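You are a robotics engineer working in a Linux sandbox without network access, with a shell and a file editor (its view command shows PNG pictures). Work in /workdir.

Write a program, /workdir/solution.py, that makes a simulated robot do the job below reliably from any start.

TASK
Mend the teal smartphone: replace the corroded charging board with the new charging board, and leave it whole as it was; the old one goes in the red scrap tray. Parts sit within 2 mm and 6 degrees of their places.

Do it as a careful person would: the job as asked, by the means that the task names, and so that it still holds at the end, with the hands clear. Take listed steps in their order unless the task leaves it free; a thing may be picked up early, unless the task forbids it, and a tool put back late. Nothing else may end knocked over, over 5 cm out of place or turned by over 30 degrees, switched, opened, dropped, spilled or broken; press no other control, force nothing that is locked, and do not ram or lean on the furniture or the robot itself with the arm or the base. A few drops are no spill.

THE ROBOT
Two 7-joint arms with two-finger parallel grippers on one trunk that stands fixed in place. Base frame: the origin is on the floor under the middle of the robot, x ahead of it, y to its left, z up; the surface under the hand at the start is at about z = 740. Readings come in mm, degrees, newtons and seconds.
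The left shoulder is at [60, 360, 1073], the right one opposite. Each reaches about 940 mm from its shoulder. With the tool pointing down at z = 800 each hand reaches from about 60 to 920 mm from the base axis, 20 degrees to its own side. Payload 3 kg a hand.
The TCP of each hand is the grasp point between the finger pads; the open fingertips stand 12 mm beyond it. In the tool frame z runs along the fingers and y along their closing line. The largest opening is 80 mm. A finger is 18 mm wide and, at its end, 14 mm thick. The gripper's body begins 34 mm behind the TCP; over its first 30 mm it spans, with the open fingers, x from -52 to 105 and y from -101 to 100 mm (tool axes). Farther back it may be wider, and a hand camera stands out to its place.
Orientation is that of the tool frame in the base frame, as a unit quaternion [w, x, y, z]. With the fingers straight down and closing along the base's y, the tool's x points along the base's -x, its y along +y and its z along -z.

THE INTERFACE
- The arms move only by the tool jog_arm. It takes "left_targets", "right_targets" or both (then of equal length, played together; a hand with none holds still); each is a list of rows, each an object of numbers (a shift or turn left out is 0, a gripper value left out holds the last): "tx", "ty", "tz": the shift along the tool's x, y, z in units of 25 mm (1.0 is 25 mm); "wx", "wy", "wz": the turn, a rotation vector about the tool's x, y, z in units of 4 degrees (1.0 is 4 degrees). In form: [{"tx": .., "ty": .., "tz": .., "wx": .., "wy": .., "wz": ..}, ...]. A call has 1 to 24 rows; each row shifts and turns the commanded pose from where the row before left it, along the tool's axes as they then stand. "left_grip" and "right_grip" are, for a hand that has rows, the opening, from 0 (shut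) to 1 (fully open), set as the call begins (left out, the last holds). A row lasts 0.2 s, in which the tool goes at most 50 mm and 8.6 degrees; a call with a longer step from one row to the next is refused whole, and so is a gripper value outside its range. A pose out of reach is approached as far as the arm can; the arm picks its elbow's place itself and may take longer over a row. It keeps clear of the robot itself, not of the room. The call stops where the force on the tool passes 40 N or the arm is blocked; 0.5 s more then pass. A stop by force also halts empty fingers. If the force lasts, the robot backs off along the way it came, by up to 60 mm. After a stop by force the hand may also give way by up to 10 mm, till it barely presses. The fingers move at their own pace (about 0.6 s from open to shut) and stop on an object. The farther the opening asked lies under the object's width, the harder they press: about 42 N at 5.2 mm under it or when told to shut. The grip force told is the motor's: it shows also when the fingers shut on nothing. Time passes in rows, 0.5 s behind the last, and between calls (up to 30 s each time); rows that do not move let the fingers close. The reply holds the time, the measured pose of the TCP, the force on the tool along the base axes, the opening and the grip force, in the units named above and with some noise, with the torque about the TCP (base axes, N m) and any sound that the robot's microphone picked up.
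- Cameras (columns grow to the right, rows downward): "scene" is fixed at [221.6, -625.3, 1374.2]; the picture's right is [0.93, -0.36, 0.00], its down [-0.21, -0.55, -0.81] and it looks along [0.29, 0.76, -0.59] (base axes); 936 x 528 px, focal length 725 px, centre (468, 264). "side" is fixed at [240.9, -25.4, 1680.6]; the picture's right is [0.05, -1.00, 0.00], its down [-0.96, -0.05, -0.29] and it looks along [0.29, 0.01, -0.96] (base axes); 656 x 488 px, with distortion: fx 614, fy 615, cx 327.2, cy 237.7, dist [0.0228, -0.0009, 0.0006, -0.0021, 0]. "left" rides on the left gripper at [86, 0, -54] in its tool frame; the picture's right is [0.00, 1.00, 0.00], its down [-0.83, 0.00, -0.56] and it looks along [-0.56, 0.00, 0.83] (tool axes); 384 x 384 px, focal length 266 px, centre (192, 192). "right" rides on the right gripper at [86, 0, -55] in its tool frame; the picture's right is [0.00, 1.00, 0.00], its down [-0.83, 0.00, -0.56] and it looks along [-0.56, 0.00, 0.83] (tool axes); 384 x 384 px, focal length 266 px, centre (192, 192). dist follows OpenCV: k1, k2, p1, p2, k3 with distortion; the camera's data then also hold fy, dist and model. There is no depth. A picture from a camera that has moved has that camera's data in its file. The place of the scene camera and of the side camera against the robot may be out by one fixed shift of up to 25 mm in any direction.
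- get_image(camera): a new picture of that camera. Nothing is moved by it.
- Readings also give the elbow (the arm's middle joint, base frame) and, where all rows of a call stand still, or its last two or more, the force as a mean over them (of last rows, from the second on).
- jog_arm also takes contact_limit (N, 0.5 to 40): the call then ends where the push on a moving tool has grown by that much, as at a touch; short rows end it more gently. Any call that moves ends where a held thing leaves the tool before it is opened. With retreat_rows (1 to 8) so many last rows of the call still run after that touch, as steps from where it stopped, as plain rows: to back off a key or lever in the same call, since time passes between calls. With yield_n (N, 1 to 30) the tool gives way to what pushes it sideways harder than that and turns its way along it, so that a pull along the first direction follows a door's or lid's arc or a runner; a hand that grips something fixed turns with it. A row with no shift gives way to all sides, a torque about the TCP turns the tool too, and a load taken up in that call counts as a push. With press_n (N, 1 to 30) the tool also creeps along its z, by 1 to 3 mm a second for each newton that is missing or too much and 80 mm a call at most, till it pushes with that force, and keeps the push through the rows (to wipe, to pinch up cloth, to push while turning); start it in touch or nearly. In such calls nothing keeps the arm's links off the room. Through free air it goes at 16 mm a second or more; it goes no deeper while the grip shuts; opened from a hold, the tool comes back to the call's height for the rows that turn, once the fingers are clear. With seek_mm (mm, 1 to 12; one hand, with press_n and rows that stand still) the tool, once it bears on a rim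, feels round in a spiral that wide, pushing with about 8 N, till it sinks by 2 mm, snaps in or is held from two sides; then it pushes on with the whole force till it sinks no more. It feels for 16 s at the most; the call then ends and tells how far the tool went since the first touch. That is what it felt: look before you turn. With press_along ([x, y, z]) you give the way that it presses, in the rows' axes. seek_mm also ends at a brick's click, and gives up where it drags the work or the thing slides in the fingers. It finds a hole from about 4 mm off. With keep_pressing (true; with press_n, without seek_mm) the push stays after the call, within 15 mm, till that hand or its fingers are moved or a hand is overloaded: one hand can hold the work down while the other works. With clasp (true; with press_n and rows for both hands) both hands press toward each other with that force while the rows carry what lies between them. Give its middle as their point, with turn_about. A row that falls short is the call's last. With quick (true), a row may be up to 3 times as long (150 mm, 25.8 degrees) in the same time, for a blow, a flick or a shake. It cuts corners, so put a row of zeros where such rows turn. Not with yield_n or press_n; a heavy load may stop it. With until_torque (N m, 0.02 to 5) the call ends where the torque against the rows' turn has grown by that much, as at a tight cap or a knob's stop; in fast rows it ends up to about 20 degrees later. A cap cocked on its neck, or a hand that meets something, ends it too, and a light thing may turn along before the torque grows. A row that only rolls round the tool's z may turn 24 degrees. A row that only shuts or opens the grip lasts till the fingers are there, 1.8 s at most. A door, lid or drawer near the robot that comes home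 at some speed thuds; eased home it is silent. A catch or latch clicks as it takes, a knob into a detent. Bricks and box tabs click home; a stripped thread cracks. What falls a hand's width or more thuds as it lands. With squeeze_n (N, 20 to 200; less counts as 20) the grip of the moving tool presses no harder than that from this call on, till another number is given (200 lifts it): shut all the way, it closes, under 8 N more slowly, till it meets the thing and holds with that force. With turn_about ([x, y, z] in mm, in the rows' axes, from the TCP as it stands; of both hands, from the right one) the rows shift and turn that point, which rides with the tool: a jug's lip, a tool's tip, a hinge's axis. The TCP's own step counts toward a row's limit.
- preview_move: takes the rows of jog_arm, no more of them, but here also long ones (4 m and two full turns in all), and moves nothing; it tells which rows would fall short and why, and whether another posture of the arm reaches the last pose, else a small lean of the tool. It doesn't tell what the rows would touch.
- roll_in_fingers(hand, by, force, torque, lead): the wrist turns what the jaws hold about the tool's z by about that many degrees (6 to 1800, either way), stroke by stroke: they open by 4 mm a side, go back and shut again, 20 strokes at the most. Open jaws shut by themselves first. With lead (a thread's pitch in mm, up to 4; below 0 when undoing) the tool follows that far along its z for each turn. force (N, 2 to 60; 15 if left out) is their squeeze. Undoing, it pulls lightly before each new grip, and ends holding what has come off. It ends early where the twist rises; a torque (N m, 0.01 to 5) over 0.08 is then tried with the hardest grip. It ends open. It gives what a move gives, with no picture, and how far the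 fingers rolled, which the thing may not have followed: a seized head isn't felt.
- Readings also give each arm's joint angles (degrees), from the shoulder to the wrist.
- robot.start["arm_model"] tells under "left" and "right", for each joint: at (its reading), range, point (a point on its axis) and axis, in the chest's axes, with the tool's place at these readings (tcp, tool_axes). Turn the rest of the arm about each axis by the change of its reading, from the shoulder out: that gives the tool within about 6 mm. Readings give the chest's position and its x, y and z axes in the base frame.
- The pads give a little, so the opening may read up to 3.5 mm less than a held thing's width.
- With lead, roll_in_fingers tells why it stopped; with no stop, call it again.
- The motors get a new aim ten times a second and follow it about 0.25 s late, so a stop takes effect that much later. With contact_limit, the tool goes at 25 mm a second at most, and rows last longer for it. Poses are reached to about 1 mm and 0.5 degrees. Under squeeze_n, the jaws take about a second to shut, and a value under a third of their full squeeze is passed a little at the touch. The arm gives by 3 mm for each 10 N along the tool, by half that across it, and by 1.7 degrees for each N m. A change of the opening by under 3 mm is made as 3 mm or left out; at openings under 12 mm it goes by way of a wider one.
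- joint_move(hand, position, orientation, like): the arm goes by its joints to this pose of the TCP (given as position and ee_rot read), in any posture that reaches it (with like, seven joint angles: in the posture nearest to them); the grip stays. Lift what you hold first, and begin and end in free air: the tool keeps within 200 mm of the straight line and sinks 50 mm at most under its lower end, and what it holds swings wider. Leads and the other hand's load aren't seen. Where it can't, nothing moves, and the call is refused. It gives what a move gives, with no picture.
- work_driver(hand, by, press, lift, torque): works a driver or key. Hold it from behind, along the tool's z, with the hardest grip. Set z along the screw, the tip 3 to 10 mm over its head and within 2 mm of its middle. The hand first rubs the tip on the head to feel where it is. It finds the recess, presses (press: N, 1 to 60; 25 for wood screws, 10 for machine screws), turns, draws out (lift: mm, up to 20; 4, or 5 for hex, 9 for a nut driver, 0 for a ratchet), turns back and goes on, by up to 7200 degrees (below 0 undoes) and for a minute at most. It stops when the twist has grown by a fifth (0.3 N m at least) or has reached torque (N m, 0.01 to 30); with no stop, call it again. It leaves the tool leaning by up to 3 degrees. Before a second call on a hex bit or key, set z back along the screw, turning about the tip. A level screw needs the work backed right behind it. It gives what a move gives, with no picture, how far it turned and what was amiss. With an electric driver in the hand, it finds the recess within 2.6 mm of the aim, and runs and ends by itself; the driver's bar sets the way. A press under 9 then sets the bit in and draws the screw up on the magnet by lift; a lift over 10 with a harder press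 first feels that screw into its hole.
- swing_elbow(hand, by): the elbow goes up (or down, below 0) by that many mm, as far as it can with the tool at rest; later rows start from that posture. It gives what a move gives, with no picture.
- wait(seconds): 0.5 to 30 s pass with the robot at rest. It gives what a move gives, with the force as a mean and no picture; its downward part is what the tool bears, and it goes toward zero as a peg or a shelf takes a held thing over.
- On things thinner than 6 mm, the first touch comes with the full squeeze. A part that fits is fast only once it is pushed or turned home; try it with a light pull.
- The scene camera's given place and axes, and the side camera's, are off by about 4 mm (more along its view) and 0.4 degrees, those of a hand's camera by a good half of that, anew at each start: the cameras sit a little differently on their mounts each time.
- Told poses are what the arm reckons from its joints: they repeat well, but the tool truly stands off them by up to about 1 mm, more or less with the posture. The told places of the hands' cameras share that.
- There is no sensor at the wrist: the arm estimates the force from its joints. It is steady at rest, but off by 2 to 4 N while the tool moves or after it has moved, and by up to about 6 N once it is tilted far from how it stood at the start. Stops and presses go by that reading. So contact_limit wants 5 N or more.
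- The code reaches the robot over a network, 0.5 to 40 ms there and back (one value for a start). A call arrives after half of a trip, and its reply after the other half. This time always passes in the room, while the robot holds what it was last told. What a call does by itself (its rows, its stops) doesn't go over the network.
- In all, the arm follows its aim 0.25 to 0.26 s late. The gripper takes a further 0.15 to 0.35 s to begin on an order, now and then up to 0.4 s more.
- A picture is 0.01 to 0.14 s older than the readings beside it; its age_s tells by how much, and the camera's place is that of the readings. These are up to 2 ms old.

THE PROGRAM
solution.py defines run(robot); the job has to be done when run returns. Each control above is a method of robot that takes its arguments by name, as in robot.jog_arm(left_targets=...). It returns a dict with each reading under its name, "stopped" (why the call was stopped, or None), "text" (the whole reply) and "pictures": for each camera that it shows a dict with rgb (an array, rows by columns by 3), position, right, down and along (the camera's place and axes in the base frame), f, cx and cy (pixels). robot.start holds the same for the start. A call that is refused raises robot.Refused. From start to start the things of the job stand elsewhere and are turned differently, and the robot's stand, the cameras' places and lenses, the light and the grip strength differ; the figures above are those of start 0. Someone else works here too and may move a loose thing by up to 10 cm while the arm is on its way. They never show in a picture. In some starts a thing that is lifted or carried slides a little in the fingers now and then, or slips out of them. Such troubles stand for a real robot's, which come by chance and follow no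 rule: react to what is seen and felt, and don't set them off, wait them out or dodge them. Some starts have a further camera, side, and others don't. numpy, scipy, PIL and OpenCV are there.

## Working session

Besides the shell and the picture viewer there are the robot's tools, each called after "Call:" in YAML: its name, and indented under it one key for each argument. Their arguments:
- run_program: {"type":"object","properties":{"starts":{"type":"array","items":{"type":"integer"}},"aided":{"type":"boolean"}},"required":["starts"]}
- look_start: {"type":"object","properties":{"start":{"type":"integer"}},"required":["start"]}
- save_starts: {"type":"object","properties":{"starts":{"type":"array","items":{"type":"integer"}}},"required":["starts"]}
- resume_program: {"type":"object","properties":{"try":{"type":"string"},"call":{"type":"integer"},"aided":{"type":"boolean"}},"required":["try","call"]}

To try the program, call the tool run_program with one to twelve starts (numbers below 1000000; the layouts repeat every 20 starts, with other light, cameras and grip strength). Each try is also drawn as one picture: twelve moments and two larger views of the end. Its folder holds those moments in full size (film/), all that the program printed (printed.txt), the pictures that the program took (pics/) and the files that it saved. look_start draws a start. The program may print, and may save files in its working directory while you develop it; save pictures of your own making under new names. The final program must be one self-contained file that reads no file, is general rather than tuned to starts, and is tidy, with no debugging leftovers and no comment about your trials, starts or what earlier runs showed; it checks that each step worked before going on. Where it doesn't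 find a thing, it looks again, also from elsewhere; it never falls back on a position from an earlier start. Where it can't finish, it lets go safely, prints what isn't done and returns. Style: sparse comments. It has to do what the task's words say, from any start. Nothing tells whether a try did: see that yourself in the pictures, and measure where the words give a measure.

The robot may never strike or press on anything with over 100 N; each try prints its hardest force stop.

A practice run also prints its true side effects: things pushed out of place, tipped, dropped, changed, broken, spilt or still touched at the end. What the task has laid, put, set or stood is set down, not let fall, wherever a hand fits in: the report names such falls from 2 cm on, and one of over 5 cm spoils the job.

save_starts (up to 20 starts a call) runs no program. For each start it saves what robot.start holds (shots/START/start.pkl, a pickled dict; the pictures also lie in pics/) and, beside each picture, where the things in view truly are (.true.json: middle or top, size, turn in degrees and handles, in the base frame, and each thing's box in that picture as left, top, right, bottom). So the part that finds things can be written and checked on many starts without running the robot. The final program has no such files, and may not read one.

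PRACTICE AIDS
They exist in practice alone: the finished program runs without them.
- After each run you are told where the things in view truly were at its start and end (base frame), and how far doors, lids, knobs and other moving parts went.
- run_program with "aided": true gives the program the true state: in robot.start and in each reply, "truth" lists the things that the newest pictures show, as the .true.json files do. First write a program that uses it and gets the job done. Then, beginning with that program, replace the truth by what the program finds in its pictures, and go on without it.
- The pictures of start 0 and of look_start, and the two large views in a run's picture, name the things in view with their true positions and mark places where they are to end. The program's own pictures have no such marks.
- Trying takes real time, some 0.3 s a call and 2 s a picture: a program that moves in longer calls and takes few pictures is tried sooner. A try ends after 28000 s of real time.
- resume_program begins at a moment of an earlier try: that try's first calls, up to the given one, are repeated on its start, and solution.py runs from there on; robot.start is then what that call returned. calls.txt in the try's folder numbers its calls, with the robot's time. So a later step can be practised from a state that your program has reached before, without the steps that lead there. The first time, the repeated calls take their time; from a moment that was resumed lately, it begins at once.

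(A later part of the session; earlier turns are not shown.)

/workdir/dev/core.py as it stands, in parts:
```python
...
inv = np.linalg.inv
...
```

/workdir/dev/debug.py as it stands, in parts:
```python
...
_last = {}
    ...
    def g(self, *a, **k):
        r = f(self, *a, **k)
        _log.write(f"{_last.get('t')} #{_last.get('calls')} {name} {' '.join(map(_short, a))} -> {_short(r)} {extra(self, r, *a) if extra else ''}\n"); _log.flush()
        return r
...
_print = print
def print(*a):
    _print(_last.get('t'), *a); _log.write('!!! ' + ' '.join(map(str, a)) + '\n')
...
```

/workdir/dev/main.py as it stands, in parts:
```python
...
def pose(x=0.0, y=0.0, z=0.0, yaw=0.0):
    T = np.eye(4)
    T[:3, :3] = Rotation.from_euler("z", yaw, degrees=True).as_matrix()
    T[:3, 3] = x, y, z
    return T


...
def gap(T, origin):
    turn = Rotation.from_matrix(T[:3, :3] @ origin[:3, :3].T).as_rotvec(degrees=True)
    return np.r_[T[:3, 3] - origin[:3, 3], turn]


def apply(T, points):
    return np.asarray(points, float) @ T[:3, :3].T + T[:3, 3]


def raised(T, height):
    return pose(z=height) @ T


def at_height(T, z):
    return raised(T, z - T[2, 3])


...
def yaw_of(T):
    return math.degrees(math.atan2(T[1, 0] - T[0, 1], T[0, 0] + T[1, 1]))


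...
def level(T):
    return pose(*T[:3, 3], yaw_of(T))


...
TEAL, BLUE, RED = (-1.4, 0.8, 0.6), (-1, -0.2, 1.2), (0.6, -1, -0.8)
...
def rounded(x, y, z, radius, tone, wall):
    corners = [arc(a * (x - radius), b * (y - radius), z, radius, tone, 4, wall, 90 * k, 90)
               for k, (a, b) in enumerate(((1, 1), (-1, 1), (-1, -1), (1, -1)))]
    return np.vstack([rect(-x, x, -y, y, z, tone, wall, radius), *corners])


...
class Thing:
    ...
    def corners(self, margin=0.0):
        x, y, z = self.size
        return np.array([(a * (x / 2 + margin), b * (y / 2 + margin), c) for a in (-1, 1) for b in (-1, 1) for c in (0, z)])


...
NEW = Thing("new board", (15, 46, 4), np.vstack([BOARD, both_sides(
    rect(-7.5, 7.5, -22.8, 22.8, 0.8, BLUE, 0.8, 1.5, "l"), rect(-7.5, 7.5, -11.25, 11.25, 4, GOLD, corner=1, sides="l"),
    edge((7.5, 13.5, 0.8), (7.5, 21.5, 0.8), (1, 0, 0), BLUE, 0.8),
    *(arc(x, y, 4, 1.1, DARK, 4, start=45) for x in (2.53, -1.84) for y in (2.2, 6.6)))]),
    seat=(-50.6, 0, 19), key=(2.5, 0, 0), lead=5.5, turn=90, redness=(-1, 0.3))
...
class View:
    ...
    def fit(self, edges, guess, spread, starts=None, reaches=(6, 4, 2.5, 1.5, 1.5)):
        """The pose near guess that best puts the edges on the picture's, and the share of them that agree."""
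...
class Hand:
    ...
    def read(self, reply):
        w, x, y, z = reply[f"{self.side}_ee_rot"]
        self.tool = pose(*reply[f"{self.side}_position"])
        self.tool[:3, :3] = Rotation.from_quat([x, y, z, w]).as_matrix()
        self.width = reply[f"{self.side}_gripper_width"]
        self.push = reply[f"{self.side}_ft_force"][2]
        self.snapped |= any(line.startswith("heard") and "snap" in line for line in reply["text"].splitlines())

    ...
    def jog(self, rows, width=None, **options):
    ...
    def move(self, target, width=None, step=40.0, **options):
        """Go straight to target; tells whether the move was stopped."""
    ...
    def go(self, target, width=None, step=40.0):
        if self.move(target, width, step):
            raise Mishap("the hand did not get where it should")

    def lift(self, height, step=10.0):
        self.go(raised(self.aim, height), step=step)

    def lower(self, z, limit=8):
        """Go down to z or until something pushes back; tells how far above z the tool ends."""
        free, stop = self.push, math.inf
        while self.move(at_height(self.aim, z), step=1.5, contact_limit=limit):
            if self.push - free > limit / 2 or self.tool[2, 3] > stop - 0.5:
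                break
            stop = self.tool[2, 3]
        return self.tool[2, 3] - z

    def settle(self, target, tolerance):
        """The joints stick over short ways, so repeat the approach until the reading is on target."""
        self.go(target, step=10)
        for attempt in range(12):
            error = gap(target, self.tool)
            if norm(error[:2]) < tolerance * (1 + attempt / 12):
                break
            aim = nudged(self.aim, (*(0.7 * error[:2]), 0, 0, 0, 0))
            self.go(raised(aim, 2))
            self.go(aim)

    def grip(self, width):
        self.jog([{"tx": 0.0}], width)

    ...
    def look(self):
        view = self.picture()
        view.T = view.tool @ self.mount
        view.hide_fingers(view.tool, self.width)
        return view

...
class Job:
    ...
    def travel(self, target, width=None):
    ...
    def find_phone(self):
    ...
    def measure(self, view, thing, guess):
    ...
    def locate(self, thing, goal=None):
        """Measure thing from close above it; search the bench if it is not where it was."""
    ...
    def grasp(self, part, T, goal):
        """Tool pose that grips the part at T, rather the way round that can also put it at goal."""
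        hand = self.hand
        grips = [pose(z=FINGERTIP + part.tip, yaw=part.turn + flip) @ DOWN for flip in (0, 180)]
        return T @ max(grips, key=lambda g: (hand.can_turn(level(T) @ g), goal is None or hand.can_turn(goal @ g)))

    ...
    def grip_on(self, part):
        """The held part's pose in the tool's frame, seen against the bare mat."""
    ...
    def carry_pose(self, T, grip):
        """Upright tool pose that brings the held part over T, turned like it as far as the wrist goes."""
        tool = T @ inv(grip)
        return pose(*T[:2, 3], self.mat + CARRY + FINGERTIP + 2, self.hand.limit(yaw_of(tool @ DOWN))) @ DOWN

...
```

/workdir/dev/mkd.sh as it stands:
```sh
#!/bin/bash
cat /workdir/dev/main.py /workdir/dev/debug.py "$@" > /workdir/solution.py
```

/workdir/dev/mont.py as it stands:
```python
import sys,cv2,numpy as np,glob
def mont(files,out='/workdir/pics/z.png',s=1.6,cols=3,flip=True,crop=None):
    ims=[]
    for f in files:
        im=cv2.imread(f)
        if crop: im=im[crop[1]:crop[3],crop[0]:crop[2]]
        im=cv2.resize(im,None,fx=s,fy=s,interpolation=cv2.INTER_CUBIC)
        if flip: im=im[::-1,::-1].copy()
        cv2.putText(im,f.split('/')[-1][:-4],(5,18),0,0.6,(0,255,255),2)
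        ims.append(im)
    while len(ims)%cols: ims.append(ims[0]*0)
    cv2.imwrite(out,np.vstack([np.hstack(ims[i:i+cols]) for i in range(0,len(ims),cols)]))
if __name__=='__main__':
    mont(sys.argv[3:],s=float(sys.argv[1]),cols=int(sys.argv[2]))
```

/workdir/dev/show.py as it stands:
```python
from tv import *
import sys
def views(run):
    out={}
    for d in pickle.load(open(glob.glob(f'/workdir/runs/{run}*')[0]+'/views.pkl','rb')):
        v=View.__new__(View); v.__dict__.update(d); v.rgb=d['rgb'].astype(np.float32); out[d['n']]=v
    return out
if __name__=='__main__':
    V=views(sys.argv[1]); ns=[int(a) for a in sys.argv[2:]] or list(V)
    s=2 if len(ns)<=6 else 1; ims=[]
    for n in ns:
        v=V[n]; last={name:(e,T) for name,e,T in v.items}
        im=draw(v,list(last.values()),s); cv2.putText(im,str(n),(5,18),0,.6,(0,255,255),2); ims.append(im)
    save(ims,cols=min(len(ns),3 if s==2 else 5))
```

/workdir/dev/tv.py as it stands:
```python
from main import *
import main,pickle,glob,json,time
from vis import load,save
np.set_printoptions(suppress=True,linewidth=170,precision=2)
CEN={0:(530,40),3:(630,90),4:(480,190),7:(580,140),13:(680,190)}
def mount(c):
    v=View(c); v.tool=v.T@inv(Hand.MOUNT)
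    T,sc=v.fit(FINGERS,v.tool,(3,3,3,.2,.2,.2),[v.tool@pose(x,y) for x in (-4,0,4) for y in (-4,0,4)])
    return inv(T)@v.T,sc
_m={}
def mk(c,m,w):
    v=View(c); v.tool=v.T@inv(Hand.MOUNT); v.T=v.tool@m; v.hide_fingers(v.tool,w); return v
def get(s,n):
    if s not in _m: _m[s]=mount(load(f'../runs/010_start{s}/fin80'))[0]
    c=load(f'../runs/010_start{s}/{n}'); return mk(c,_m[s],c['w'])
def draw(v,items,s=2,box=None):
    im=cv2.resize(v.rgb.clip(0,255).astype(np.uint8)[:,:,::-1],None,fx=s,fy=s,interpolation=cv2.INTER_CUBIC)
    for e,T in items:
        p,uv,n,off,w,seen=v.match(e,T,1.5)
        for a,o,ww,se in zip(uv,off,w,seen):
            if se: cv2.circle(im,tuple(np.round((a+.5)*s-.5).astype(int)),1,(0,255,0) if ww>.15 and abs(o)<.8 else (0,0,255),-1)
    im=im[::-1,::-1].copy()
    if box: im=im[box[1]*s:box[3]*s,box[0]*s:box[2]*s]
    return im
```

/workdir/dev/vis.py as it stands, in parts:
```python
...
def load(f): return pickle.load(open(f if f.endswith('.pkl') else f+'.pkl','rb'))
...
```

View /workdir/pics/z.png

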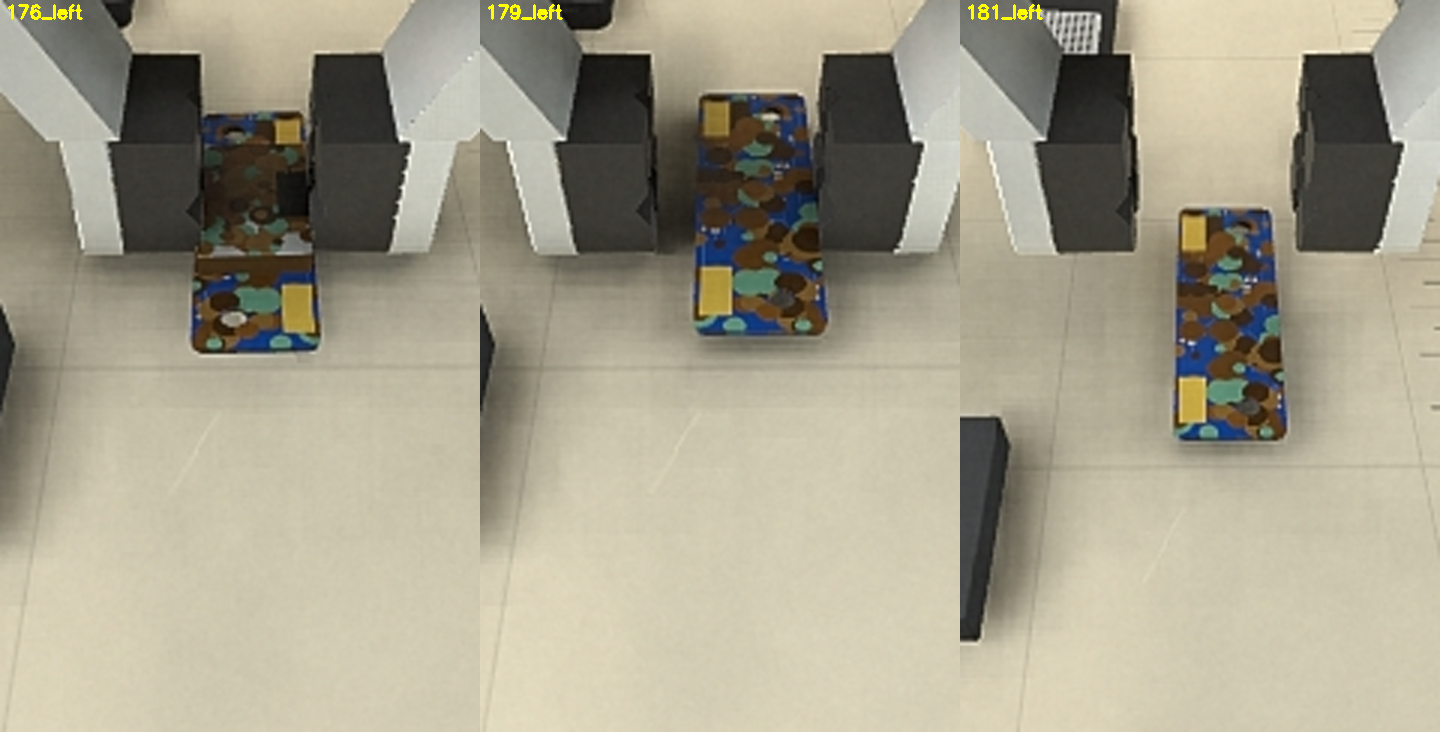

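```bash
cd /workdir; cat > dev/x2.py <<'EOF'

def run(robot):
    job = Job(robot); job.find_phone(); h = job.hand
    T = job.locate(NEW)
    spot = pose(T[0,3]-45, T[1,3]+5, 746)
    rng = np.random.default_rng(int(T[0,3]))
    first = True
    for i in range(40):
        sq = (20, 200)[i % 2]; soft = (i // 2) % 2
        tip = rng.uniform(0.3, 2.4)
        z0 = 753 if first else 746
        tool = at_height(job.grasp(NEW, T, None), z0 + 12 + tip)
        h.go(raised(tool, 10), 27); h.lower(tool[2, 3])
        z = h.tool[2, 3] - 12 - z0
        h.jog([{"tx": 0.0}], 0, squeeze_n=sq); w = h.width
        job.nominal = inv(tool) @ at_height(T, z0)
        h.lift(12)
        try: g = job.grip_on(NEW)
        except Mishap: _print('lost', i, sq, z, w); break
        off = gap(g, job.nominal)
        if first: job.travel(job.carry_pose(spot, job.nominal)); first = False
        low = (apply(h.tool @ g, NEW.corners())[:, 2].min())
        h.lower(h.tool[2,3] - (low - 746) - 0.3)
        want = h.tool @ g
        if soft:
            h.grip(13.5); w1 = h.width; h.grip(16.5); w2 = h.width; h.grip(21)
        else:
            w1 = w2 = 0; h.grip(21)
        h.lift(20); h.grip(27)
        T, sc = job.measure(h.look(), NEW, level(want))
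        d = inv(level(want)) @ T
        _print(f'{i} sq{sq} soft{soft} tip{z:.1f} w{w} roll{off[3]:.1f} pitch{off[4]:.1f} gz{g[2,3]-12:.1f} gy{g[1,3]:.1f} | {w1} {w2} d=({d[0,3]:.1f},{d[1,3]:.1f},{yaw_of(d):.1f}) s{sc:.2f}')
        if sc < 0.7: break
        T = at_height(level(T), 746)
EOF
bash dev/mkd.sh dev/x2.py
```

```text
(no output)
```

Call:
run_program:
  starts: [3,21]

```text
start 3: the program ran to its end; ended at 133 s after 122 calls; force stops 0; side effects: none; picture: runs/016_start3/film.png
truly, at the start (base frame, mm): new charging board middle [580.0, -45.0, 755.0], turned -90.0 degrees; teal housing middle [630.0, 90.0, 768.0], turned -90.0 degrees; mend scrap top [601.0, -140.0, 750.0], turned -109.0 degrees; red scrap tray middle [601.0, -140.0, 756.0], turned -109.0 degrees; cream job board middle [600.0, 90.0, 759.0], turned -90.0 degrees; clamped smartphone middle [630.0, 90.0, 758.0], turned -90.0 degrees
truly, at the end (base frame, mm): new charging board middle [539.0, -40.0, 748.0], turned -89.0 degrees; teal housing middle [630.0, 90.0, 768.0], turned -90.0 degrees; mend scrap top [601.0, -140.0, 750.0], turned -109.0 degrees; red scrap tray middle [601.0, -140.0, 756.0], turned -109.0 degrees; cream job board middle [600.0, 90.0, 759.0], turned -90.0 degrees; clamped smartphone middle [630.0, 90.0, 758.0], turned -90.0 degrees; smartphone leaflet middle [886.0, 157.0, 873.0], turned -91.0 degrees
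0 sq20 soft0 tip0.0 w14.1 roll0.4 pitch-0.2 gz0.6 gy0.0 | 0 0 d=(0.3,0.1,-0.2) s0.94
1 sq200 soft0 tip0.1 w13.8 roll10.9 pitch0.1 gz-1.4 gy-0.1 | 0 0 d=(0.2,0.6,-0.0) s0.93
2 sq20 soft1 tip0.5 w13.9 roll10.7 pitch-0.0 gz-0.8 gy-0.1 | 13.8 16.7 d=(0.3,0.4,0.1) s0.93
3 sq200 soft1 tip1.7 w12.9 roll-1.3 pitch-0.2 gz2.2 gy0.1 | 14.0 17.1 d=(0.0,0.7,0.4) s0.93
4 sq20 soft0 tip2.0 w13.1 roll2.1 pitch-0.1 gz2.6 gy-0.1 | 0 0 d=(0.6,0.5,-0.2) s0.93
5 sq200 soft0 tip0.2 w12.9 roll-1.4 pitch0.1 gz1.8 gy0.1 | 0 0 d=(1.6,1.1,-0.3) s0.91
6 sq20 soft1 tip2.3 w13.1 roll0.8 pitch0.3 gz2.5 gy0.0 | 13.1 16.1 d=(-0.1,0.0,0.1) s0.92
7 sq200 soft1 tip1.5 w12.9 roll0.1 pitch-0.2 gz1.6 gy0.1 | 14.0 17.1 d=(0.4,0.5,0.2) s0.93
8 sq20 soft0 tip2.7 w13.1 roll-0.1 pitch-0.1 gz2.9 gy0.1 | 0 0 d=(0.4,0.4,-0.0) s0.92
lost 9 200 3.1000000000000227 0.0

start 21: the program ran to its end; ended at 21 s after 23 calls; force stops 0; side effects: none; picture: runs/016_start21/film.png
truly, at the start (base frame, mm): new charging board middle [480.0, -45.0, 755.0], turned -90.0 degrees; teal housing middle [530.0, 90.0, 768.0], turned -90.0 degrees; mend scrap top [557.0, -50.0, 750.0], turned -5.0 degrees; red scrap tray middle [557.0, -50.0, 756.0], turned -5.0 degrees; clamped smartphone middle [530.0, 90.0, 758.0], turned -90.0 degrees; cream job board middle [500.0, 90.0, 759.0], turned -90.0 degrees; smartphone leaflet middle [807.0, 103.0, 873.0], turned -95.0 degrees
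truly, at the end (base frame, mm): new charging board middle [480.0, -45.0, 755.0], turned -90.0 degrees; teal housing middle [530.0, 90.0, 768.0], turned -90.0 degrees; mend scrap top [555.0, -50.0, 750.0], turned -5.0 degrees; red scrap tray middle [555.0, -50.0, 756.0], turned -5.0 degrees; cream job board middle [500.0, 90.0, 759.0], turned -90.0 degrees; clamped smartphone middle [530.0, 90.0, 758.0], turned -90.0 degrees; smartphone leaflet middle [807.0, 103.0, 873.0], turned -95.0 degrees
lost 0 20 12.899999999999977 0.0
```

```bash
cd /workdir; cat > dev/x1.py <<'EOF'

def run(robot):
    h = Hand(robot, "left")
    def J(tag, rows, **k):
        r = robot.jog_arm(left_targets=rows, **k); h.read(r)
        _print(tag, r['left_position'], r['left_ft_force'], r['left_gripper_width'], r['left_gripper_force'])
    J('open', [{"tx":0.0}], left_grip=13.5/80)
    robot.get_image(camera='left')
    J('open', [{"tx":0.0}], left_grip=16.5/80)
    robot.get_image(camera='left')
    J('open', [{"tx":0.0}], left_grip=20.5/80)
    robot.get_image(camera='left')
EOF
bash dev/mkd.sh dev/x1.py
python3 - <<'EOF'
import json,glob,numpy as np
for s in range(20):
    f=glob.glob(f'/workdir/shots/{s}/pics/*scene*.true.json')
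    if not f: print(s,'none'); continue
    d=json.load(open(f[0])); 
    if s==0: print(str(d)[:600])
    it=d if isinstance(d,list) else d.get('things',d)
    g=lambda n:[t for t in it if n in t['name']][0]
    try: t=g('red scrap'); b=g('new charg'); 
    except Exception as e: print(s,e); continue
    c=np.array(t['middle'][:2]); a=np.radians(t.get('turn',t.get('turned',0))); R=np.array([[np.cos(a),-np.sin(a)],[np.sin(a),np.cos(a)]])
    P=np.array([(x,y) for x in np.linspace(-50,50,101) for y in (-38,38)]+[(x,y) for y in np.linspace(-38,38,77) for x in (-50,50)])@R.T+c-np.array(b['middle'][:2])
    m=np.abs(P[:,1])<11
    print(s,t['size'],'min |x| beside', np.abs(P[m,0]).min().round(1) if m.any() else None,'min dist',np.hypot(*P.T).min().round(1))
EOF
```

```text
{'time_s': 0.0, 'things': [{'name': 'new charging board', 'centre': [480.0, -95.0, 755.0], 'size': [46.0, 15.0, 4.0], 'yaw': -90.0, 'tilt': 0, 'foot_top_z': [753.0, 757.0], 'box': [493, 372, 520, 402]}, {'name': 'teal housing', 'centre': [530.0, 40.0, 768.0], 'size': [60.0, 124.0, 9.0], 'yaw': -90.0, 'tilt': 0, 'foot_top_z': [764.0, 773.0], 'box': [450, 275, 551, 325]}, {'name': 'mend scrap', 'top': [555.0, -205.0, 750.0], 'size': [94.0, 70.0], 'yaw': -90.0}, {'name': 'red scrap tray', 'centre': [555.0, -205.0, 756.0], 'size': [100.0, 76.0, 20.0], 'yaw': -90.0, 'tilt': 0, 'foot_top_z': [746.0,Traceback (most recent call last):
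  File "<stdin>", line 11, in <module>
KeyError: 'middle'
```

Call:
resume_program:
  try: "014_start21"
  call: 148

```text
start 21: the program ran to its end; ended at 174 s after 6 calls; force stops 0; side effects: none; picture: runs/017_start21/film.png
truly, at the start (base frame, mm): new charging board middle [480.0, -45.0, 755.0], turned -90.0 degrees; teal housing middle [530.0, 90.0, 768.0], turned -90.0 degrees; mend scrap top [557.0, -50.0, 750.0], turned -5.0 degrees; red scrap tray middle [557.0, -50.0, 756.0], turned -5.0 degrees; clamped smartphone middle [530.0, 90.0, 758.0], turned -90.0 degrees; cream job board middle [500.0, 90.0, 759.0], turned -90.0 degrees; smartphone leaflet middle [807.0, 103.0, 873.0], turned -95.0 degrees
truly, at the end (base frame, mm): new charging board middle [480.0, -45.0, 755.0], turned -90.0 degrees; black battery pack middle [394.0, 35.0, 748.0], turned -90.0 degrees; black speaker unit middle [416.0, 118.0, 749.0], turned -90.0 degrees; teal housing middle [541.0, 190.0, 751.0], turned -90.0 degrees; corroded charging board middle [380.0, 190.0, 748.0], turned -91.0 degrees; mend scrap top [557.0, -50.0, 750.0], turned -5.0 degrees; cream job board middle [500.0, 90.0, 759.0], turned -90.0 degrees; clamped smartphone middle [530.0, 90.0, 758.0], turned -90.0 degrees; red scrap tray middle [557.0, -50.0, 756.0], turned -5.0 degrees; smartphone leaflet middle [807.0, 103.0, 873.0], turned -95.0 degrees
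open [382.9, 189.8, 758.7] [0.1, 0.5, 0.5] 13.5 0.2
open [382.9, 189.8, 758.7] [0.1, 0.5, 0.5] 16.5 0.0
open [382.9, 189.8, 758.7] [0.0, 0.6, 0.5] 20.4 0.0
```

```bash
cd /workdir; python3 - <<'EOF'
import json,glob,numpy as np,sys
sys.path.insert(0,'dev')
from mont import mont
mont(sorted(glob.glob('runs/017_start21/pics/*left.png'))[-3:],s=2,crop=(112,100,272,344))
for s in range(20):
    f=glob.glob(f'/workdir/shots/{s}/pics/*.true.json')
    it=sum([json.load(open(x))['things'] for x in f],[])
    g=lambda n:[t for t in it if n in t['name']][0]
    try: t=g('red scrap'); b=g('new charg'); 
    except Exception as e: print(s,e); continue
    c=np.array(t['centre'][:2]); a=np.radians(t['yaw']); R=np.array([[np.cos(a),-np.sin(a)],[np.sin(a),np.cos(a)]])
    P=np.array([(x,y) for x in np.linspace(-50,50,101) for y in (-38,38)]+[(x,y) for y in np.linspace(-38,38,77) for x in (-50,50)])@R.T+c-np.array(b['centre'][:2])
    m=np.abs(P[:,1])<11
    print(s,t['size'],'min |x| beside', np.abs(P[m,0]).min().round(1) if m.any() else None,'min dist',np.hypot(*P.T).min().round(1), c-b['centre'][:2], t['yaw'])
EOF
```

```text
0 [100.0, 76.0, 20.0] min |x| beside None min dist 70.5 [  75. -110.] -90.0
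1 [100.0, 76.0, 20.0] min |x| beside 26.3 min dist 27.1 [77. -5.] -5.0
2 [100.0, 76.0, 20.0] min |x| beside None min dist 70.5 [  75. -110.] -90.0
3 [100.0, 76.0, 20.0] min |x| beside None min dist 35.4 [ 21. -95.] -109.0
4 [100.0, 76.0, 20.0] min |x| beside 93.5 min dist 33.2 [ 81. -51.] 8.0
5 [100.0, 76.0, 20.0] min |x| beside 21.4 min dist 21.9 [ 66. -39.] 98.0
6 [100.0, 76.0, 20.0] min |x| beside 28.6 min dist 30.5 [82. -7.] 163.0
7 [100.0, 76.0, 20.0] min |x| beside 29.1 min dist 30.9 [85.  3.] 20.0
8 [100.0, 76.0, 20.0] min |x| beside None min dist 40.5 [-22. -94.] -157.0
9 [100.0, 76.0, 20.0] min |x| beside 45.6 min dist 46.2 [ 87. -37.] -86.0
10 [100.0, 76.0, 20.0] min |x| beside None min dist 42.9 [-11. -88.] -163.0
11 [100.0, 76.0, 20.0] min |x| beside None min dist 70.5 [  75. -110.] -90.0
12 [100.0, 76.0, 20.0] min |x| beside 21.5 min dist 21.5 [84.  5.] -32.0
13 [100.0, 76.0, 20.0] min |x| beside None min dist 70.5 [  75. -110.] -90.0
14 [100.0, 76.0, 20.0] min |x| beside 36.0 min dist 37.5 [ 84. -25.] -76.0
15 [100.0, 76.0, 20.0] min |x| beside None min dist 70.5 [  75. -110.] -90.0
16 [100.0, 76.0, 20.0] min |x| beside None min dist 70.5 [  75. -110.] -90.0
17 [100.0, 76.0, 20.0] min |x| beside None min dist 70.5 [  75. -110.] -90.0
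18 [100.0, 76.0, 20.0] min |x| beside 24.4 min dist 26.1 [ 87. -14.] -147.0
19 [100.0, 76.0, 20.0] min |x| beside 29.6 min dist 30.2 [ 83. -39.] 111.0
```

View /workdir/pics/z.png

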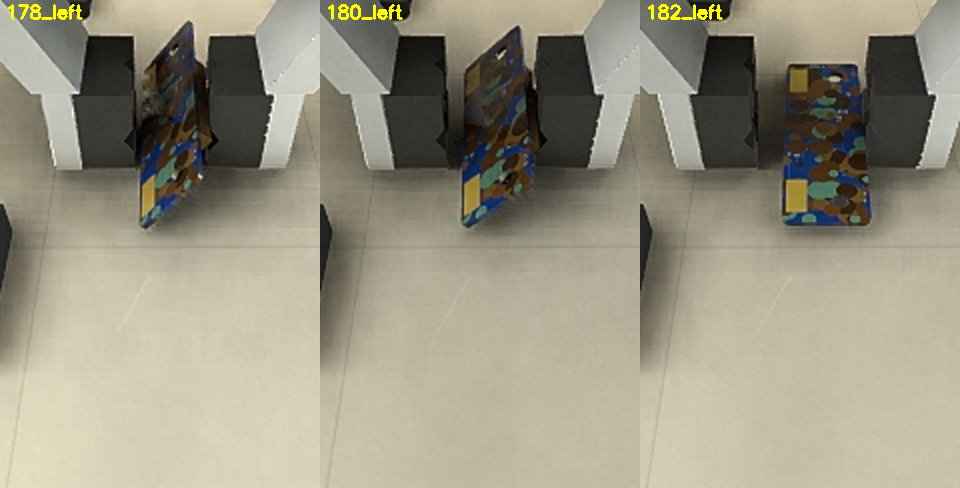

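```bash
cd /workdir; python3 - <<'EOF'
p='dev/main.py'; s=open(p).read()
a=s.index("    def lower(self"); b=s.index("    def settle(")
s=s[:a]+'''    def lower(self, z, tolerance=1.0):
        """Go down to z or until something pushes back; tells how far above z the tool ends."""
        free, stop = self.push, math.inf
        for _ in range(8):
            if self.move(raised(self.aim, z - self.tool[2, 3]), step=1.5, contact_limit=8):
                if self.tool[2, 3] > stop - 0.5:
                    break
                stop = self.tool[2, 3]
            if self.push - free > 4 or abs(self.tool[2, 3] - z) < tolerance:
                break
        return self.tool[2, 3] - z

'''+s[b:]
open(p,'w').write(s)
p='dev/x2.py'; s=open(p).read()
s=s.replace("range(40)","range(36)").replace("rng.uniform(0.3, 2.4)","rng.uniform(0.8, 2.5)").replace("soft = (i // 2) % 2","soft = 0")
s=s.replace("h.lower(tool[2, 3])","c0=_last['calls']; h.lower(tool[2, 3], 0.3); c0=_last['calls']-c0")
s=s.replace("""        try: g = job.grip_on(NEW)
        except Mishap: _print('lost', i, sq, z, w); break
""","""        if w < 5: _print('lost', i, sq, z, w); h.grip(27); continue
        try: g = job.grip_on(NEW)
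        except Mishap: _print('askew', i, sq, z, w); break
""")
s=s.replace("soft{soft} tip{z:.1f}","n{c0} e{z-tip:.1f} tip{z:.1f}").replace(" gy{g[1,3]:.1f} | {w1} {w2}","")
open(p,'w').write(s)
EOF
bash dev/mkd.sh dev/x2.py
```

```text
(no output)
```

Call:
run_program:
  starts: [0,13,16]

```text
start 0: the program ran to its end; ended at 112 s after 108 calls; force stops 0; side effects: mend port is still touched; picture: runs/018_start0/film.png
truly, at the start (base frame, mm): new charging board middle [480.0, -95.0, 755.0], turned -90.0 degrees; teal housing middle [530.0, 40.0, 768.0], turned -90.0 degrees; mend scrap top [555.0, -205.0, 750.0], turned -90.0 degrees; red scrap tray middle [555.0, -205.0, 756.0], turned -90.0 degrees; clamped smartphone middle [530.0, 40.0, 758.0], turned -90.0 degrees; cream job board middle [500.0, 40.0, 759.0], turned -90.0 degrees; smartphone leaflet middle [813.0, 42.0, 873.0], turned -96.0 degrees
truly, at the end (base frame, mm): new charging board middle [438.0, -93.0, 760.0], turned -91.0 degrees; teal housing middle [530.0, 40.0, 768.0], turned -90.0 degrees; mend scrap top [555.0, -205.0, 750.0], turned -90.0 degrees; cream job board middle [500.0, 40.0, 759.0], turned -90.0 degrees; clamped smartphone middle [530.0, 40.0, 758.0], turned -90.0 degrees; red scrap tray middle [555.0, -205.0, 756.0], turned -90.0 degrees; smartphone leaflet middle [813.0, 42.0, 873.0], turned -96.0 degrees
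0 sq20 n1 e0.2 tip2.5 w13.1 roll5.8 pitch-0.2 gz2.0 d=(0.3,0.3,0.0) s0.93
1 sq200 n1 e0.1 tip2.0 w13.3 roll1.6 pitch-0.3 gz1.0 d=(1.2,0.4,-0.2) s0.94
2 sq20 n6 e-0.2 tip1.1 w13.4 roll29.0 pitch-1.0 gz-2.6 d=(-0.3,0.8,0.3) s0.94
3 sq200 n2 e0.1 tip2.3 w12.7 roll0.5 pitch0.2 gz1.5 d=(0.6,0.6,0.3) s0.94
4 sq20 n2 e-0.2 tip1.2 w13.8 roll16.1 pitch-0.2 gz-0.9 d=(0.4,0.4,-0.4) s0.92
5 sq200 n1 e-0.1 tip0.8 w13.7 roll4.2 pitch-0.3 gz-0.3 d=(0.6,-0.0,0.2) s0.94
lost 6 20 1.0 3.5
lost 7 200 3.8999999999999773 0.0
askew 8 20 2.3999999999999773 14.0

start 13: the program ran to its end; ended at 472 s after 452 calls; force stops 0; side effects: none; picture: runs/018_start13/film.png
truly, at the start (base frame, mm): new charging board middle [630.0, 55.0, 755.0], turned -90.0 degrees; teal housing middle [680.0, 190.0, 768.0], turned -90.0 degrees; mend scrap top [705.0, -55.0, 750.0], turned -90.0 degrees; cream job board middle [650.0, 190.0, 759.0], turned -90.0 degrees; clamped smartphone middle [680.0, 190.0, 758.0], turned -90.0 degrees; red scrap tray middle [705.0, -55.0, 756.0], turned -90.0 degrees
truly, at the end (base frame, mm): new charging board middle [590.0, 60.0, 748.0], turned -90.0 degrees; teal housing middle [680.0, 190.0, 768.0], turned -90.0 degrees; mend scrap top [705.0, -55.0, 750.0], turned -90.0 degrees; cream job board middle [650.0, 190.0, 759.0], turned -90.0 degrees; clamped smartphone middle [680.0, 190.0, 758.0], turned -90.0 degrees; red scrap tray middle [705.0, -55.0, 756.0], turned -90.0 degrees; smartphone leaflet middle [956.0, 245.0, 873.0], turned -97.0 degrees
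.0,-0.0) s0.92
4 sq20 n8 e0.3 tip2.1 w13.0 roll0.7 pitch-0.2 gz1.6 d=(-0.4,1.0,-0.1) s0.93
5 sq200 n8 e0.4 tip2.7 w12.8 roll-1.4 pitch-0.1 gz1.6 d=(-0.5,0.9,0.2) s0.92
6 sq20 n1 e0.3 tip1.4 w13.0 roll-0.3 pitch-0.2 gz1.4 d=(-0.3,0.3,0.1) s0.93
7 sq200 n8 e0.5 tip2.0 w12.8 roll-1.9 pitch-0.1 gz1.7 d=(-0.7,0.5,0.0) s0.90
8 sq20 n1 e-0.3 tip2.2 w13.0 roll1.8 pitch0.4 gz1.5 d=(-0.1,0.8,0.0) s0.92
9 sq200 n2 e-0.2 tip1.8 w12.8 roll0.4 pitch-0.3 gz1.2 d=(-0.3,1.2,-0.1) s0.93
10 sq20 n1 e-0.3 tip1.7 w13.0 roll0.4 pitch-0.0 gz1.4 d=(-0.2,0.8,-0.1) s0.92
11 sq200 n1 e-0.1 tip1.5 w13.2 roll-0.4 pitch-0.0 gz0.8 d=(0.7,0.3,-1.7) s0.93
12 sq20 n1 e0.2 tip1.9 w13.0 roll0.8 pitch0.1 gz1.6 d=(-0.3,0.6,0.0) s0.93
13 sq200 n6 e0.2 tip2.3 w12.8 roll1.1 pitch0.2 gz1.7 d=(-0.4,0.5,0.1) s0.92
14 sq20 n2 e0.5 tip2.8 w13.0 roll1.4 pitch-0.5 gz1.8 d=(-0.6,1.1,-0.1) s0.93
15 sq200 n1 e0.1 tip2.2 w12.8 roll1.0 pitch-0.5 gz1.6 d=(-0.2,1.0,0.6) s0.92
16 sq20 n7 e0.2 tip2.0 w13.0 roll1.0 pitch-0.0 gz1.9 d=(-0.6,0.8,-0.1) s0.92
17 sq200 n1 e-0.1 tip0.7 w13.7 roll4.3 pitch-0.0 gz-0.7 d=(-0.5,0.8,-0.0) s0.92
18 sq20 n6 e-0.2 tip0.8 w13.9 roll0.7 pitch-0.1 gz0.7 d=(-0.7,0.6,-0.2) s0.91
19 sq200 n1 e-0.2 tip1.4 w13.7 roll3.7 pitch0.0 gz-0.3 d=(-0.5,1.0,-0.1) s0.92
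20 sq20 n1 e-0.2 tip1.8 w13.0 roll0.6 pitch-0.2 gz1.9 d=(-0.3,1.2,0.0) s0.93
21 sq200 n4 e-0.2 tip0.9 w13.7 roll3.7 pitch0.0 gz-0.8 d=(-0.7,0.4,-0.1) s0.93
22 sq20 n1 e-0.1 tip1.3 w13.9 roll-3.0 pitch-0.0 gz-0.0 d=(-0.6,0.9,-0.2) s0.93
23 sq200 n1 e-0.1 tip2.1 w12.8 roll-2.4 pitch-0.1 gz1.7 d=(-0.5,0.6,0.1) s0.93
24 sq20 n1 e-0.2 tip0.9 w13.9 roll0.5 pitch0.1 gz0.7 d=(-0.4,0.4,0.1) s0.93
25 sq200 n1 e-0.2 tip2.0 w12.8 roll-0.6 pitch-0.7 gz1.4 d=(-0.6,0.6,-0.1) s0.92
26 sq20 n2 e-0.2 tip1.1 w13.9 roll0.6 pitch-0.0 gz0.7 d=(-0.2,0.9,0.0) s0.92
27 sq200 n2 e-0.2 tip1.1 w12.8 roll0.8 pitch-0.6 gz1.4 d=(-0.5,0.9,0.1) s0.93
28 sq20 n3 e-0.3 tip1.7 w13.7 roll0.2 pitch-0.0 gz1.0 d=(0.0,1.0,0.1) s0.92
29 sq200 n1 e0.2 tip1.3 w13.8 roll-1.1 pitch-0.8 gz0.1 d=(-0.5,0.7,-0.2) s0.93
30 sq20 n1 e-0.2 tip1.2 w13.0 roll0.7 pitch0.2 gz1.1 d=(-0.4,0.0,-0.0) s0.93
31 sq200 n1 e0.1 tip1.2 w13.8 roll-1.2 pitch-0.7 gz0.4 d=(-0.5,1.3,-0.2) s0.92
32 sq20 n5 e-0.3 tip1.2 w13.0 roll0.8 pitch-0.1 gz1.1 d=(-0.4,0.6,-0.1) s0.92
33 sq200 n8 e-0.6 tip1.0 w13.3 roll1.8 pitch0.0 gz0.8 d=(2.0,-0.2,-0.4) s0.92
34 sq20 n2 e0.2 tip1.3 w13.7 roll2.9 pitch-0.6 gz0.7 d=(-1.1,0.2,0.1) s0.93
35 sq200 n8 e-0.2 tip0.8 w13.5 roll14.0 pitch-0.2 gz-2.1 d=(-0.4,0.7,-0.2) s0.93

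start 16: the program ran to its end; ended at 228 s after 227 calls; force stops 1, the hardest at 40 N; side effects: none; picture: runs/018_start16/film.png
truly, at the start (base frame, mm): new charging board middle [530.0, 5.0, 755.0], turned -90.0 degrees; teal housing middle [580.0, 140.0, 768.0], turned -90.0 degrees; mend scrap top [605.0, -105.0, 750.0], turned -90.0 degrees; clamped smartphone middle [580.0, 140.0, 758.0], turned -90.0 degrees; cream job board middle [550.0, 140.0, 759.0], turned -90.0 degrees; red scrap tray middle [605.0, -105.0, 756.0], turned -90.0 degrees; smartphone leaflet middle [845.0, 187.0, 873.0], turned -91.0 degrees
truly, at the end (base frame, mm): new charging board middle [487.0, 10.0, 748.0], turned -91.0 degrees; teal housing middle [580.0, 140.0, 768.0], turned -90.0 degrees; mend scrap top [605.0, -105.0, 750.0], turned -90.0 degrees; cream job board middle [550.0, 140.0, 759.0], turned -90.0 degrees; clamped smartphone middle [580.0, 140.0, 758.0], turned -90.0 degrees; red scrap tray middle [605.0, -105.0, 756.0], turned -90.0 degrees; smartphone leaflet middle [845.0, 187.0, 873.0], turned -91.0 degrees
0 sq20 n8 e-0.3 tip0.7 w13.2 roll0.6 pitch0.3 gz0.5 d=(-0.5,-0.0,-0.3) s0.94
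1 sq200 n3 e0.3 tip1.7 w12.9 roll1.1 pitch0.0 gz1.2 d=(-0.5,1.0,-0.1) s0.94
2 sq20 n6 e0.2 tip2.6 w13.2 roll1.6 pitch-0.1 gz1.6 d=(-0.6,0.8,-0.1) s0.94
3 sq200 n2 e-0.2 tip1.0 w12.9 roll-1.1 pitch-0.2 gz1.5 d=(-0.5,0.8,0.2) s0.94
4 sq20 n3 e-0.2 tip2.2 w13.2 roll0.0 pitch-0.3 gz1.9 d=(-0.6,0.6,0.1) s0.94
5 sq200 n3 e0.0 tip1.9 w12.9 roll0.9 pitch-0.6 gz1.6 d=(-0.4,0.9,0.1) s0.94
6 sq20 n1 e0.1 tip1.6 w13.2 roll1.4 pitch-0.6 gz1.5 d=(-0.3,1.0,0.1) s0.95
7 sq200 n1 e0.2 tip2.1 w12.9 roll1.7 pitch-0.6 gz1.5 d=(-0.4,1.0,-0.1) s0.93
8 sq20 n7 e-0.1 tip1.5 w13.2 roll1.7 pitch-0.2 gz1.3 d=(-0.4,0.7,0.2) s0.95
9 sq200 n1 e-0.3 tip2.1 w12.9 roll2.0 pitch-0.3 gz1.3 d=(-0.3,0.8,0.1) s0.94
10 sq20 n1 e0.0 tip1.3 w13.2 roll0.4 pitch-0.7 gz1.4 d=(-0.3,1.1,0.3) s0.94
11 sq200 n1 e0.2 tip2.5 w12.9 roll3.2 pitch0.3 gz1.7 d=(-0.6,0.9,0.0) s0.93
12 sq20 n1 e-0.1 tip1.0 w13.5 roll2.2 pitch-0.4 gz0.8 d=(-0.6,0.6,-0.4) s0.94
13 sq200 n8 e-0.7 tip0.6 w13.9 roll-3.3 pitch-0.6 gz-0.0 d=(-0.3,1.0,0.2) s0.94
14 sq20 n1 e0.0 tip1.8 w12.9 roll1.0 pitch-0.4 gz2.3 d=(-0.5,1.3,0.2) s0.94
15 sq200 n1 e0.0 tip1.9 w12.9 roll0.8 pitch-0.4 gz1.5 d=(-0.7,0.6,-0.2) s0.94
16 sq20 n1 e0.2 tip2.1 w13.2 roll0.6 pitch-0.1 gz1.2 d=(-0.5,0.4,-0.0) s0.94
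askew 17 200 2.0 11.9
```

```bash
cd /workdir; tail -22 runs/018_start16/log.txt | cut -c1-330; echo; grep -n -B8 -A6 "w=3.5\|w=0.0" runs/018_start0/log.txt | cut -c1-200 | head -40; cd dev; python3 - <<'EOF'
from show import *
A=views('018_start16'); B=views('018_start0')
ims=[]
for V,k in ((A,3),(B,5)):
  for n in sorted(V)[-k:]:
    v=V[n]; ims.append(cv2.resize(cv2.cvtColor(v.rgb.astype(np.uint8),cv2.COLOR_RGB2BGR)[::-1,::-1][40:240,112:272],None,fx=2.5,fy=2.5,interpolation=cv2.INTER_CUBIC))
cv2.imwrite('/workdir/pics/z.png',np.vstack([np.hstack(ims[:4]),np.hstack(ims[4:])]))
EOF
```

```text
      pic37 fit new board [(482.3,10.8,746.1 y-1.2 t0.1) 0.93] d=[ 0.03  0.99 -0.52  0.07  0.01  0.03]
204.9 #203 lower 759.86 0.30 -> 0.04 F=0.1
      pic38 fit new board [(482.2,10.3,757.9 y-1.4 t0.6) 0.90] d=[-0.01 -0.81  0.35 -0.34  0.81 -0.23]
206.9 #206 grip_on new board -> (-0.8,0.0,13.5 y-89.8 t0.9) off=[-0.8   0.01 -0.35  0.81 -0.36  0.24]
209.2 #207 lower 759.40 -> 0.50 F=0.3
210.3 #208 grip 21 -> None w=20.8 z=760.0
212.4 #210 grip 27 -> None w=26.7 z=779.9
      pic39 find new board [(482.3,9.4,745.0 y-1.5 t0.5) 0.94]
      pic39 fit new board [(482.3,9.0,744.5 y-1.5 t1.3) 0.94] d=[-0.04 -0.48 -0.48 -0.44  0.76 -0.02]
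      pic39 fit new board [(482.4,10.7,746.3 y-1.6 t0.0) 0.92] d=[ 0.03  1.21 -0.35  0.03  0.01 -0.04]
215.0 #213 lower 759.93 0.30 -> 0.17 F=0.7
      pic40 fit new board [(482.3,10.8,758.7 y-1.4 t0.4) 0.89] d=[ 0.02 -0.91  0.71 -0.11  0.62  0.22]
217.2 #216 grip_on new board -> (-0.9,0.0,13.2 y-90.2 t0.6) off=[-0.91  0.05 -0.72  0.62 -0.12 -0.21]
219.7 #217 lower 759.01 -> 0.29 F=0.6
220.6 #218 grip 21 -> None w=21.1 z=759.2
222.4 #220 grip 27 -> None w=27.1 z=778.6
      pic41 find new board [(482.0,9.0,744.9 y-1.5 t0.4) 0.94]
      pic41 fit new board [(482.0,8.7,744.6 y-1.5 t1.3) 0.94] d=[-0.04 -0.33 -0.33 -0.27  0.85 -0.05]
      pic41 fit new board [(482.1,10.3,746.2 y-1.4 t0.1) 0.92] d=[ 0.06  1.28 -0.42  0.06  0.01  0.03]
225.7 #224 lower 760.19 0.30 -> -0.19 F=0.4
226.7    [] stopped=stopped in row 1 (left hand): the force on the tool passed its limit at 40 N (the readings are from after the stop); the commanded pose is now the measured one z=762.2 F=[0.2, 0.2, -0.2] w=11.9
      pic42 fit new board [(483.0,18.7,757.5 y-1.9 t1.9) 0.34] d=[ 1.41  7.71 -2.13  0.68 -1.75 -0.24]
Traceback (most recent call last):
  File "<stdin>", line 2, in <module>
  File "/workdir/dev/show.py", line 5, in views
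    for d in pickle.load(open(glob.glob(f'/workdir/runs/{run}*')[0]+'/views.pkl','rb')):
                         ~~~~^^^^^^^^^^^^^^^^^^^^^^^^^^^^^^^^^^^^^^^^^^^^^^^^^^^^^^^^^
FileNotFoundError: [Errno 2] No such file or directory: '/workdir/runs/018_start16/views.pkl'
```

View /workdir/pics/z.png

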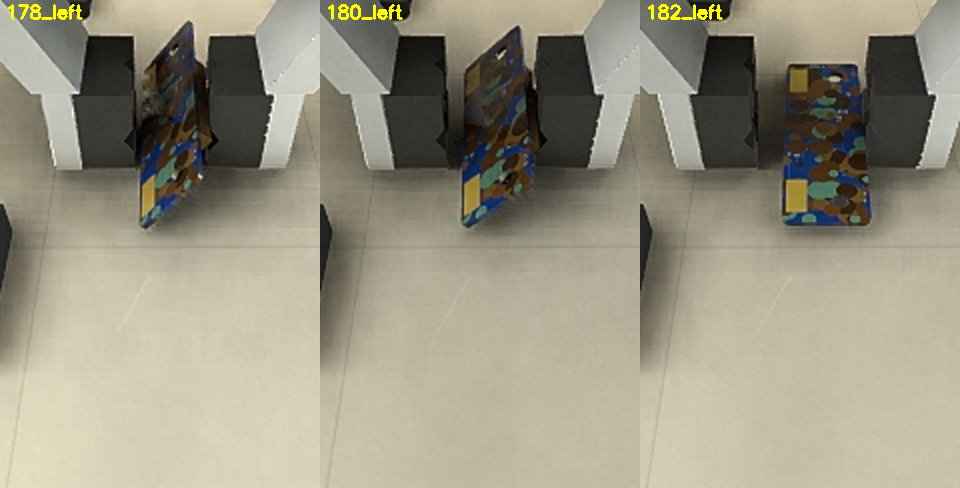

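```bash
cd /workdir/dev; cat > f_tray.py <<'EOF'
from show import *
from scipy.optimize import minimize
D=[]
for run,truth in (('014_start21',pose(557,-50,746,-5)),('014_start3',pose(601,-140,746,-109)),('014_start14',pose(714,-120,746,-76))):
    V=views(run); k=0
    for n,v in V.items():
        for name,e,T in v.items:
            if name=='scrap tray' and norm(T[:2,3]-truth[:2,3])<10 and k<5: D.append((run,n,v,truth)); k+=1; break
print([(d[0],d[1]) for d in D])
def sc(p,show=False):
    a,b,h,r,w=p; E=rounded(a,b,h,r,RED,w); out=[]
    for run,n,v,truth in D:
        T,s=v.fit(E,truth,(3,3,0.7,0.1,0.1,2)); out.append(s)
        if show: print(run,n,gap(T,truth).round(1),round(s,2))
    return -np.mean(out)
best=None
for p in itertools.product((49.7,),(37.7,),(19.3,),(8,),(19,16,13,10)): print(p,sc(p))
r=minimize(sc,(49.7,37.7,19.3,8,16),method='Nelder-Mead',options=dict(maxfev=150,initial_simplex=np.array([49.7,37.7,19.3,8,16])+np.vstack([np.zeros(5),np.diag([.7,.7,.7,2,3])])))
print(r.x,r.fun); sc(r.x,True)
EOF
python3 f_tray.py
```

```text
[('014_start21', 8), ('014_start21', 9), ('014_start21', 19), ('014_start21', 23), ('014_start21', 25), ('014_start3', 11), ('014_start3', 12), ('014_start3', 22), ('014_start3', 26), ('014_start3', 27), ('014_start14', 8), ('014_start14', 10), ('014_start14', 20), ('014_start14', 24), ('014_start14', 25)]
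(49.7, 37.7, 19.3, 8, 19) -0.8132628050334745
(49.7, 37.7, 19.3, 8, 16) -0.8869118195911508
(49.7, 37.7, 19.3, 8, 13) -0.9050843544807473
(49.7, 37.7, 19.3, 8, 10) -0.83532535531971
[50.02 37.96 19.13  8.2  13.65] -0.9124824545705147
014_start21 8 [-0.4 -0.1  0.3 -0.   0.   0.3] 1.0
014_start21 9 [ 0.5 -0.4 -0.1  0.   0.   0.3] 0.99
014_start21 19 [ 0.6 -0.2 -0.4  0.   0.   0.3] 0.99
014_start21 23 [ 0.2  0.7 -0.  -0.   0.   0.3] 0.91
014_start21 25 [ 0.8 -0.4 -0.2  0.   0.   0.3] 0.98
014_start3 11 [ 0.4 -0.2 -1.1 -0.  -0.   0.4] 0.87
014_start3 12 [ 0.5  0.3 -1.1 -0.   0.   0.4] 0.87
014_start3 22 [ 1.  -0.  -1.2 -0.   0.   0.4] 0.86
014_start3 26 [ 0.5  0.6 -0.8  0.   0.   0.6] 0.95
014_start3 27 [ 0.5  0.2 -1.1 -0.   0.   0.4] 0.86
014_start14 8 [ 0.4  0.9  0.2 -0.  -0.   0.1] 0.87
014_start14 10 [ 0.4  0.6 -0.9 -0.   0.   0.4] 0.89
014_start14 20 [ 0.4  0.6 -1.1 -0.   0.   0.4] 0.88
014_start14 24 [ 0.5  0.4 -0.8 -0.  -0.   0.3] 0.88
014_start14 25 [ 0.4  0.9 -0.7 -0.   0.   0.5] 0.89
```

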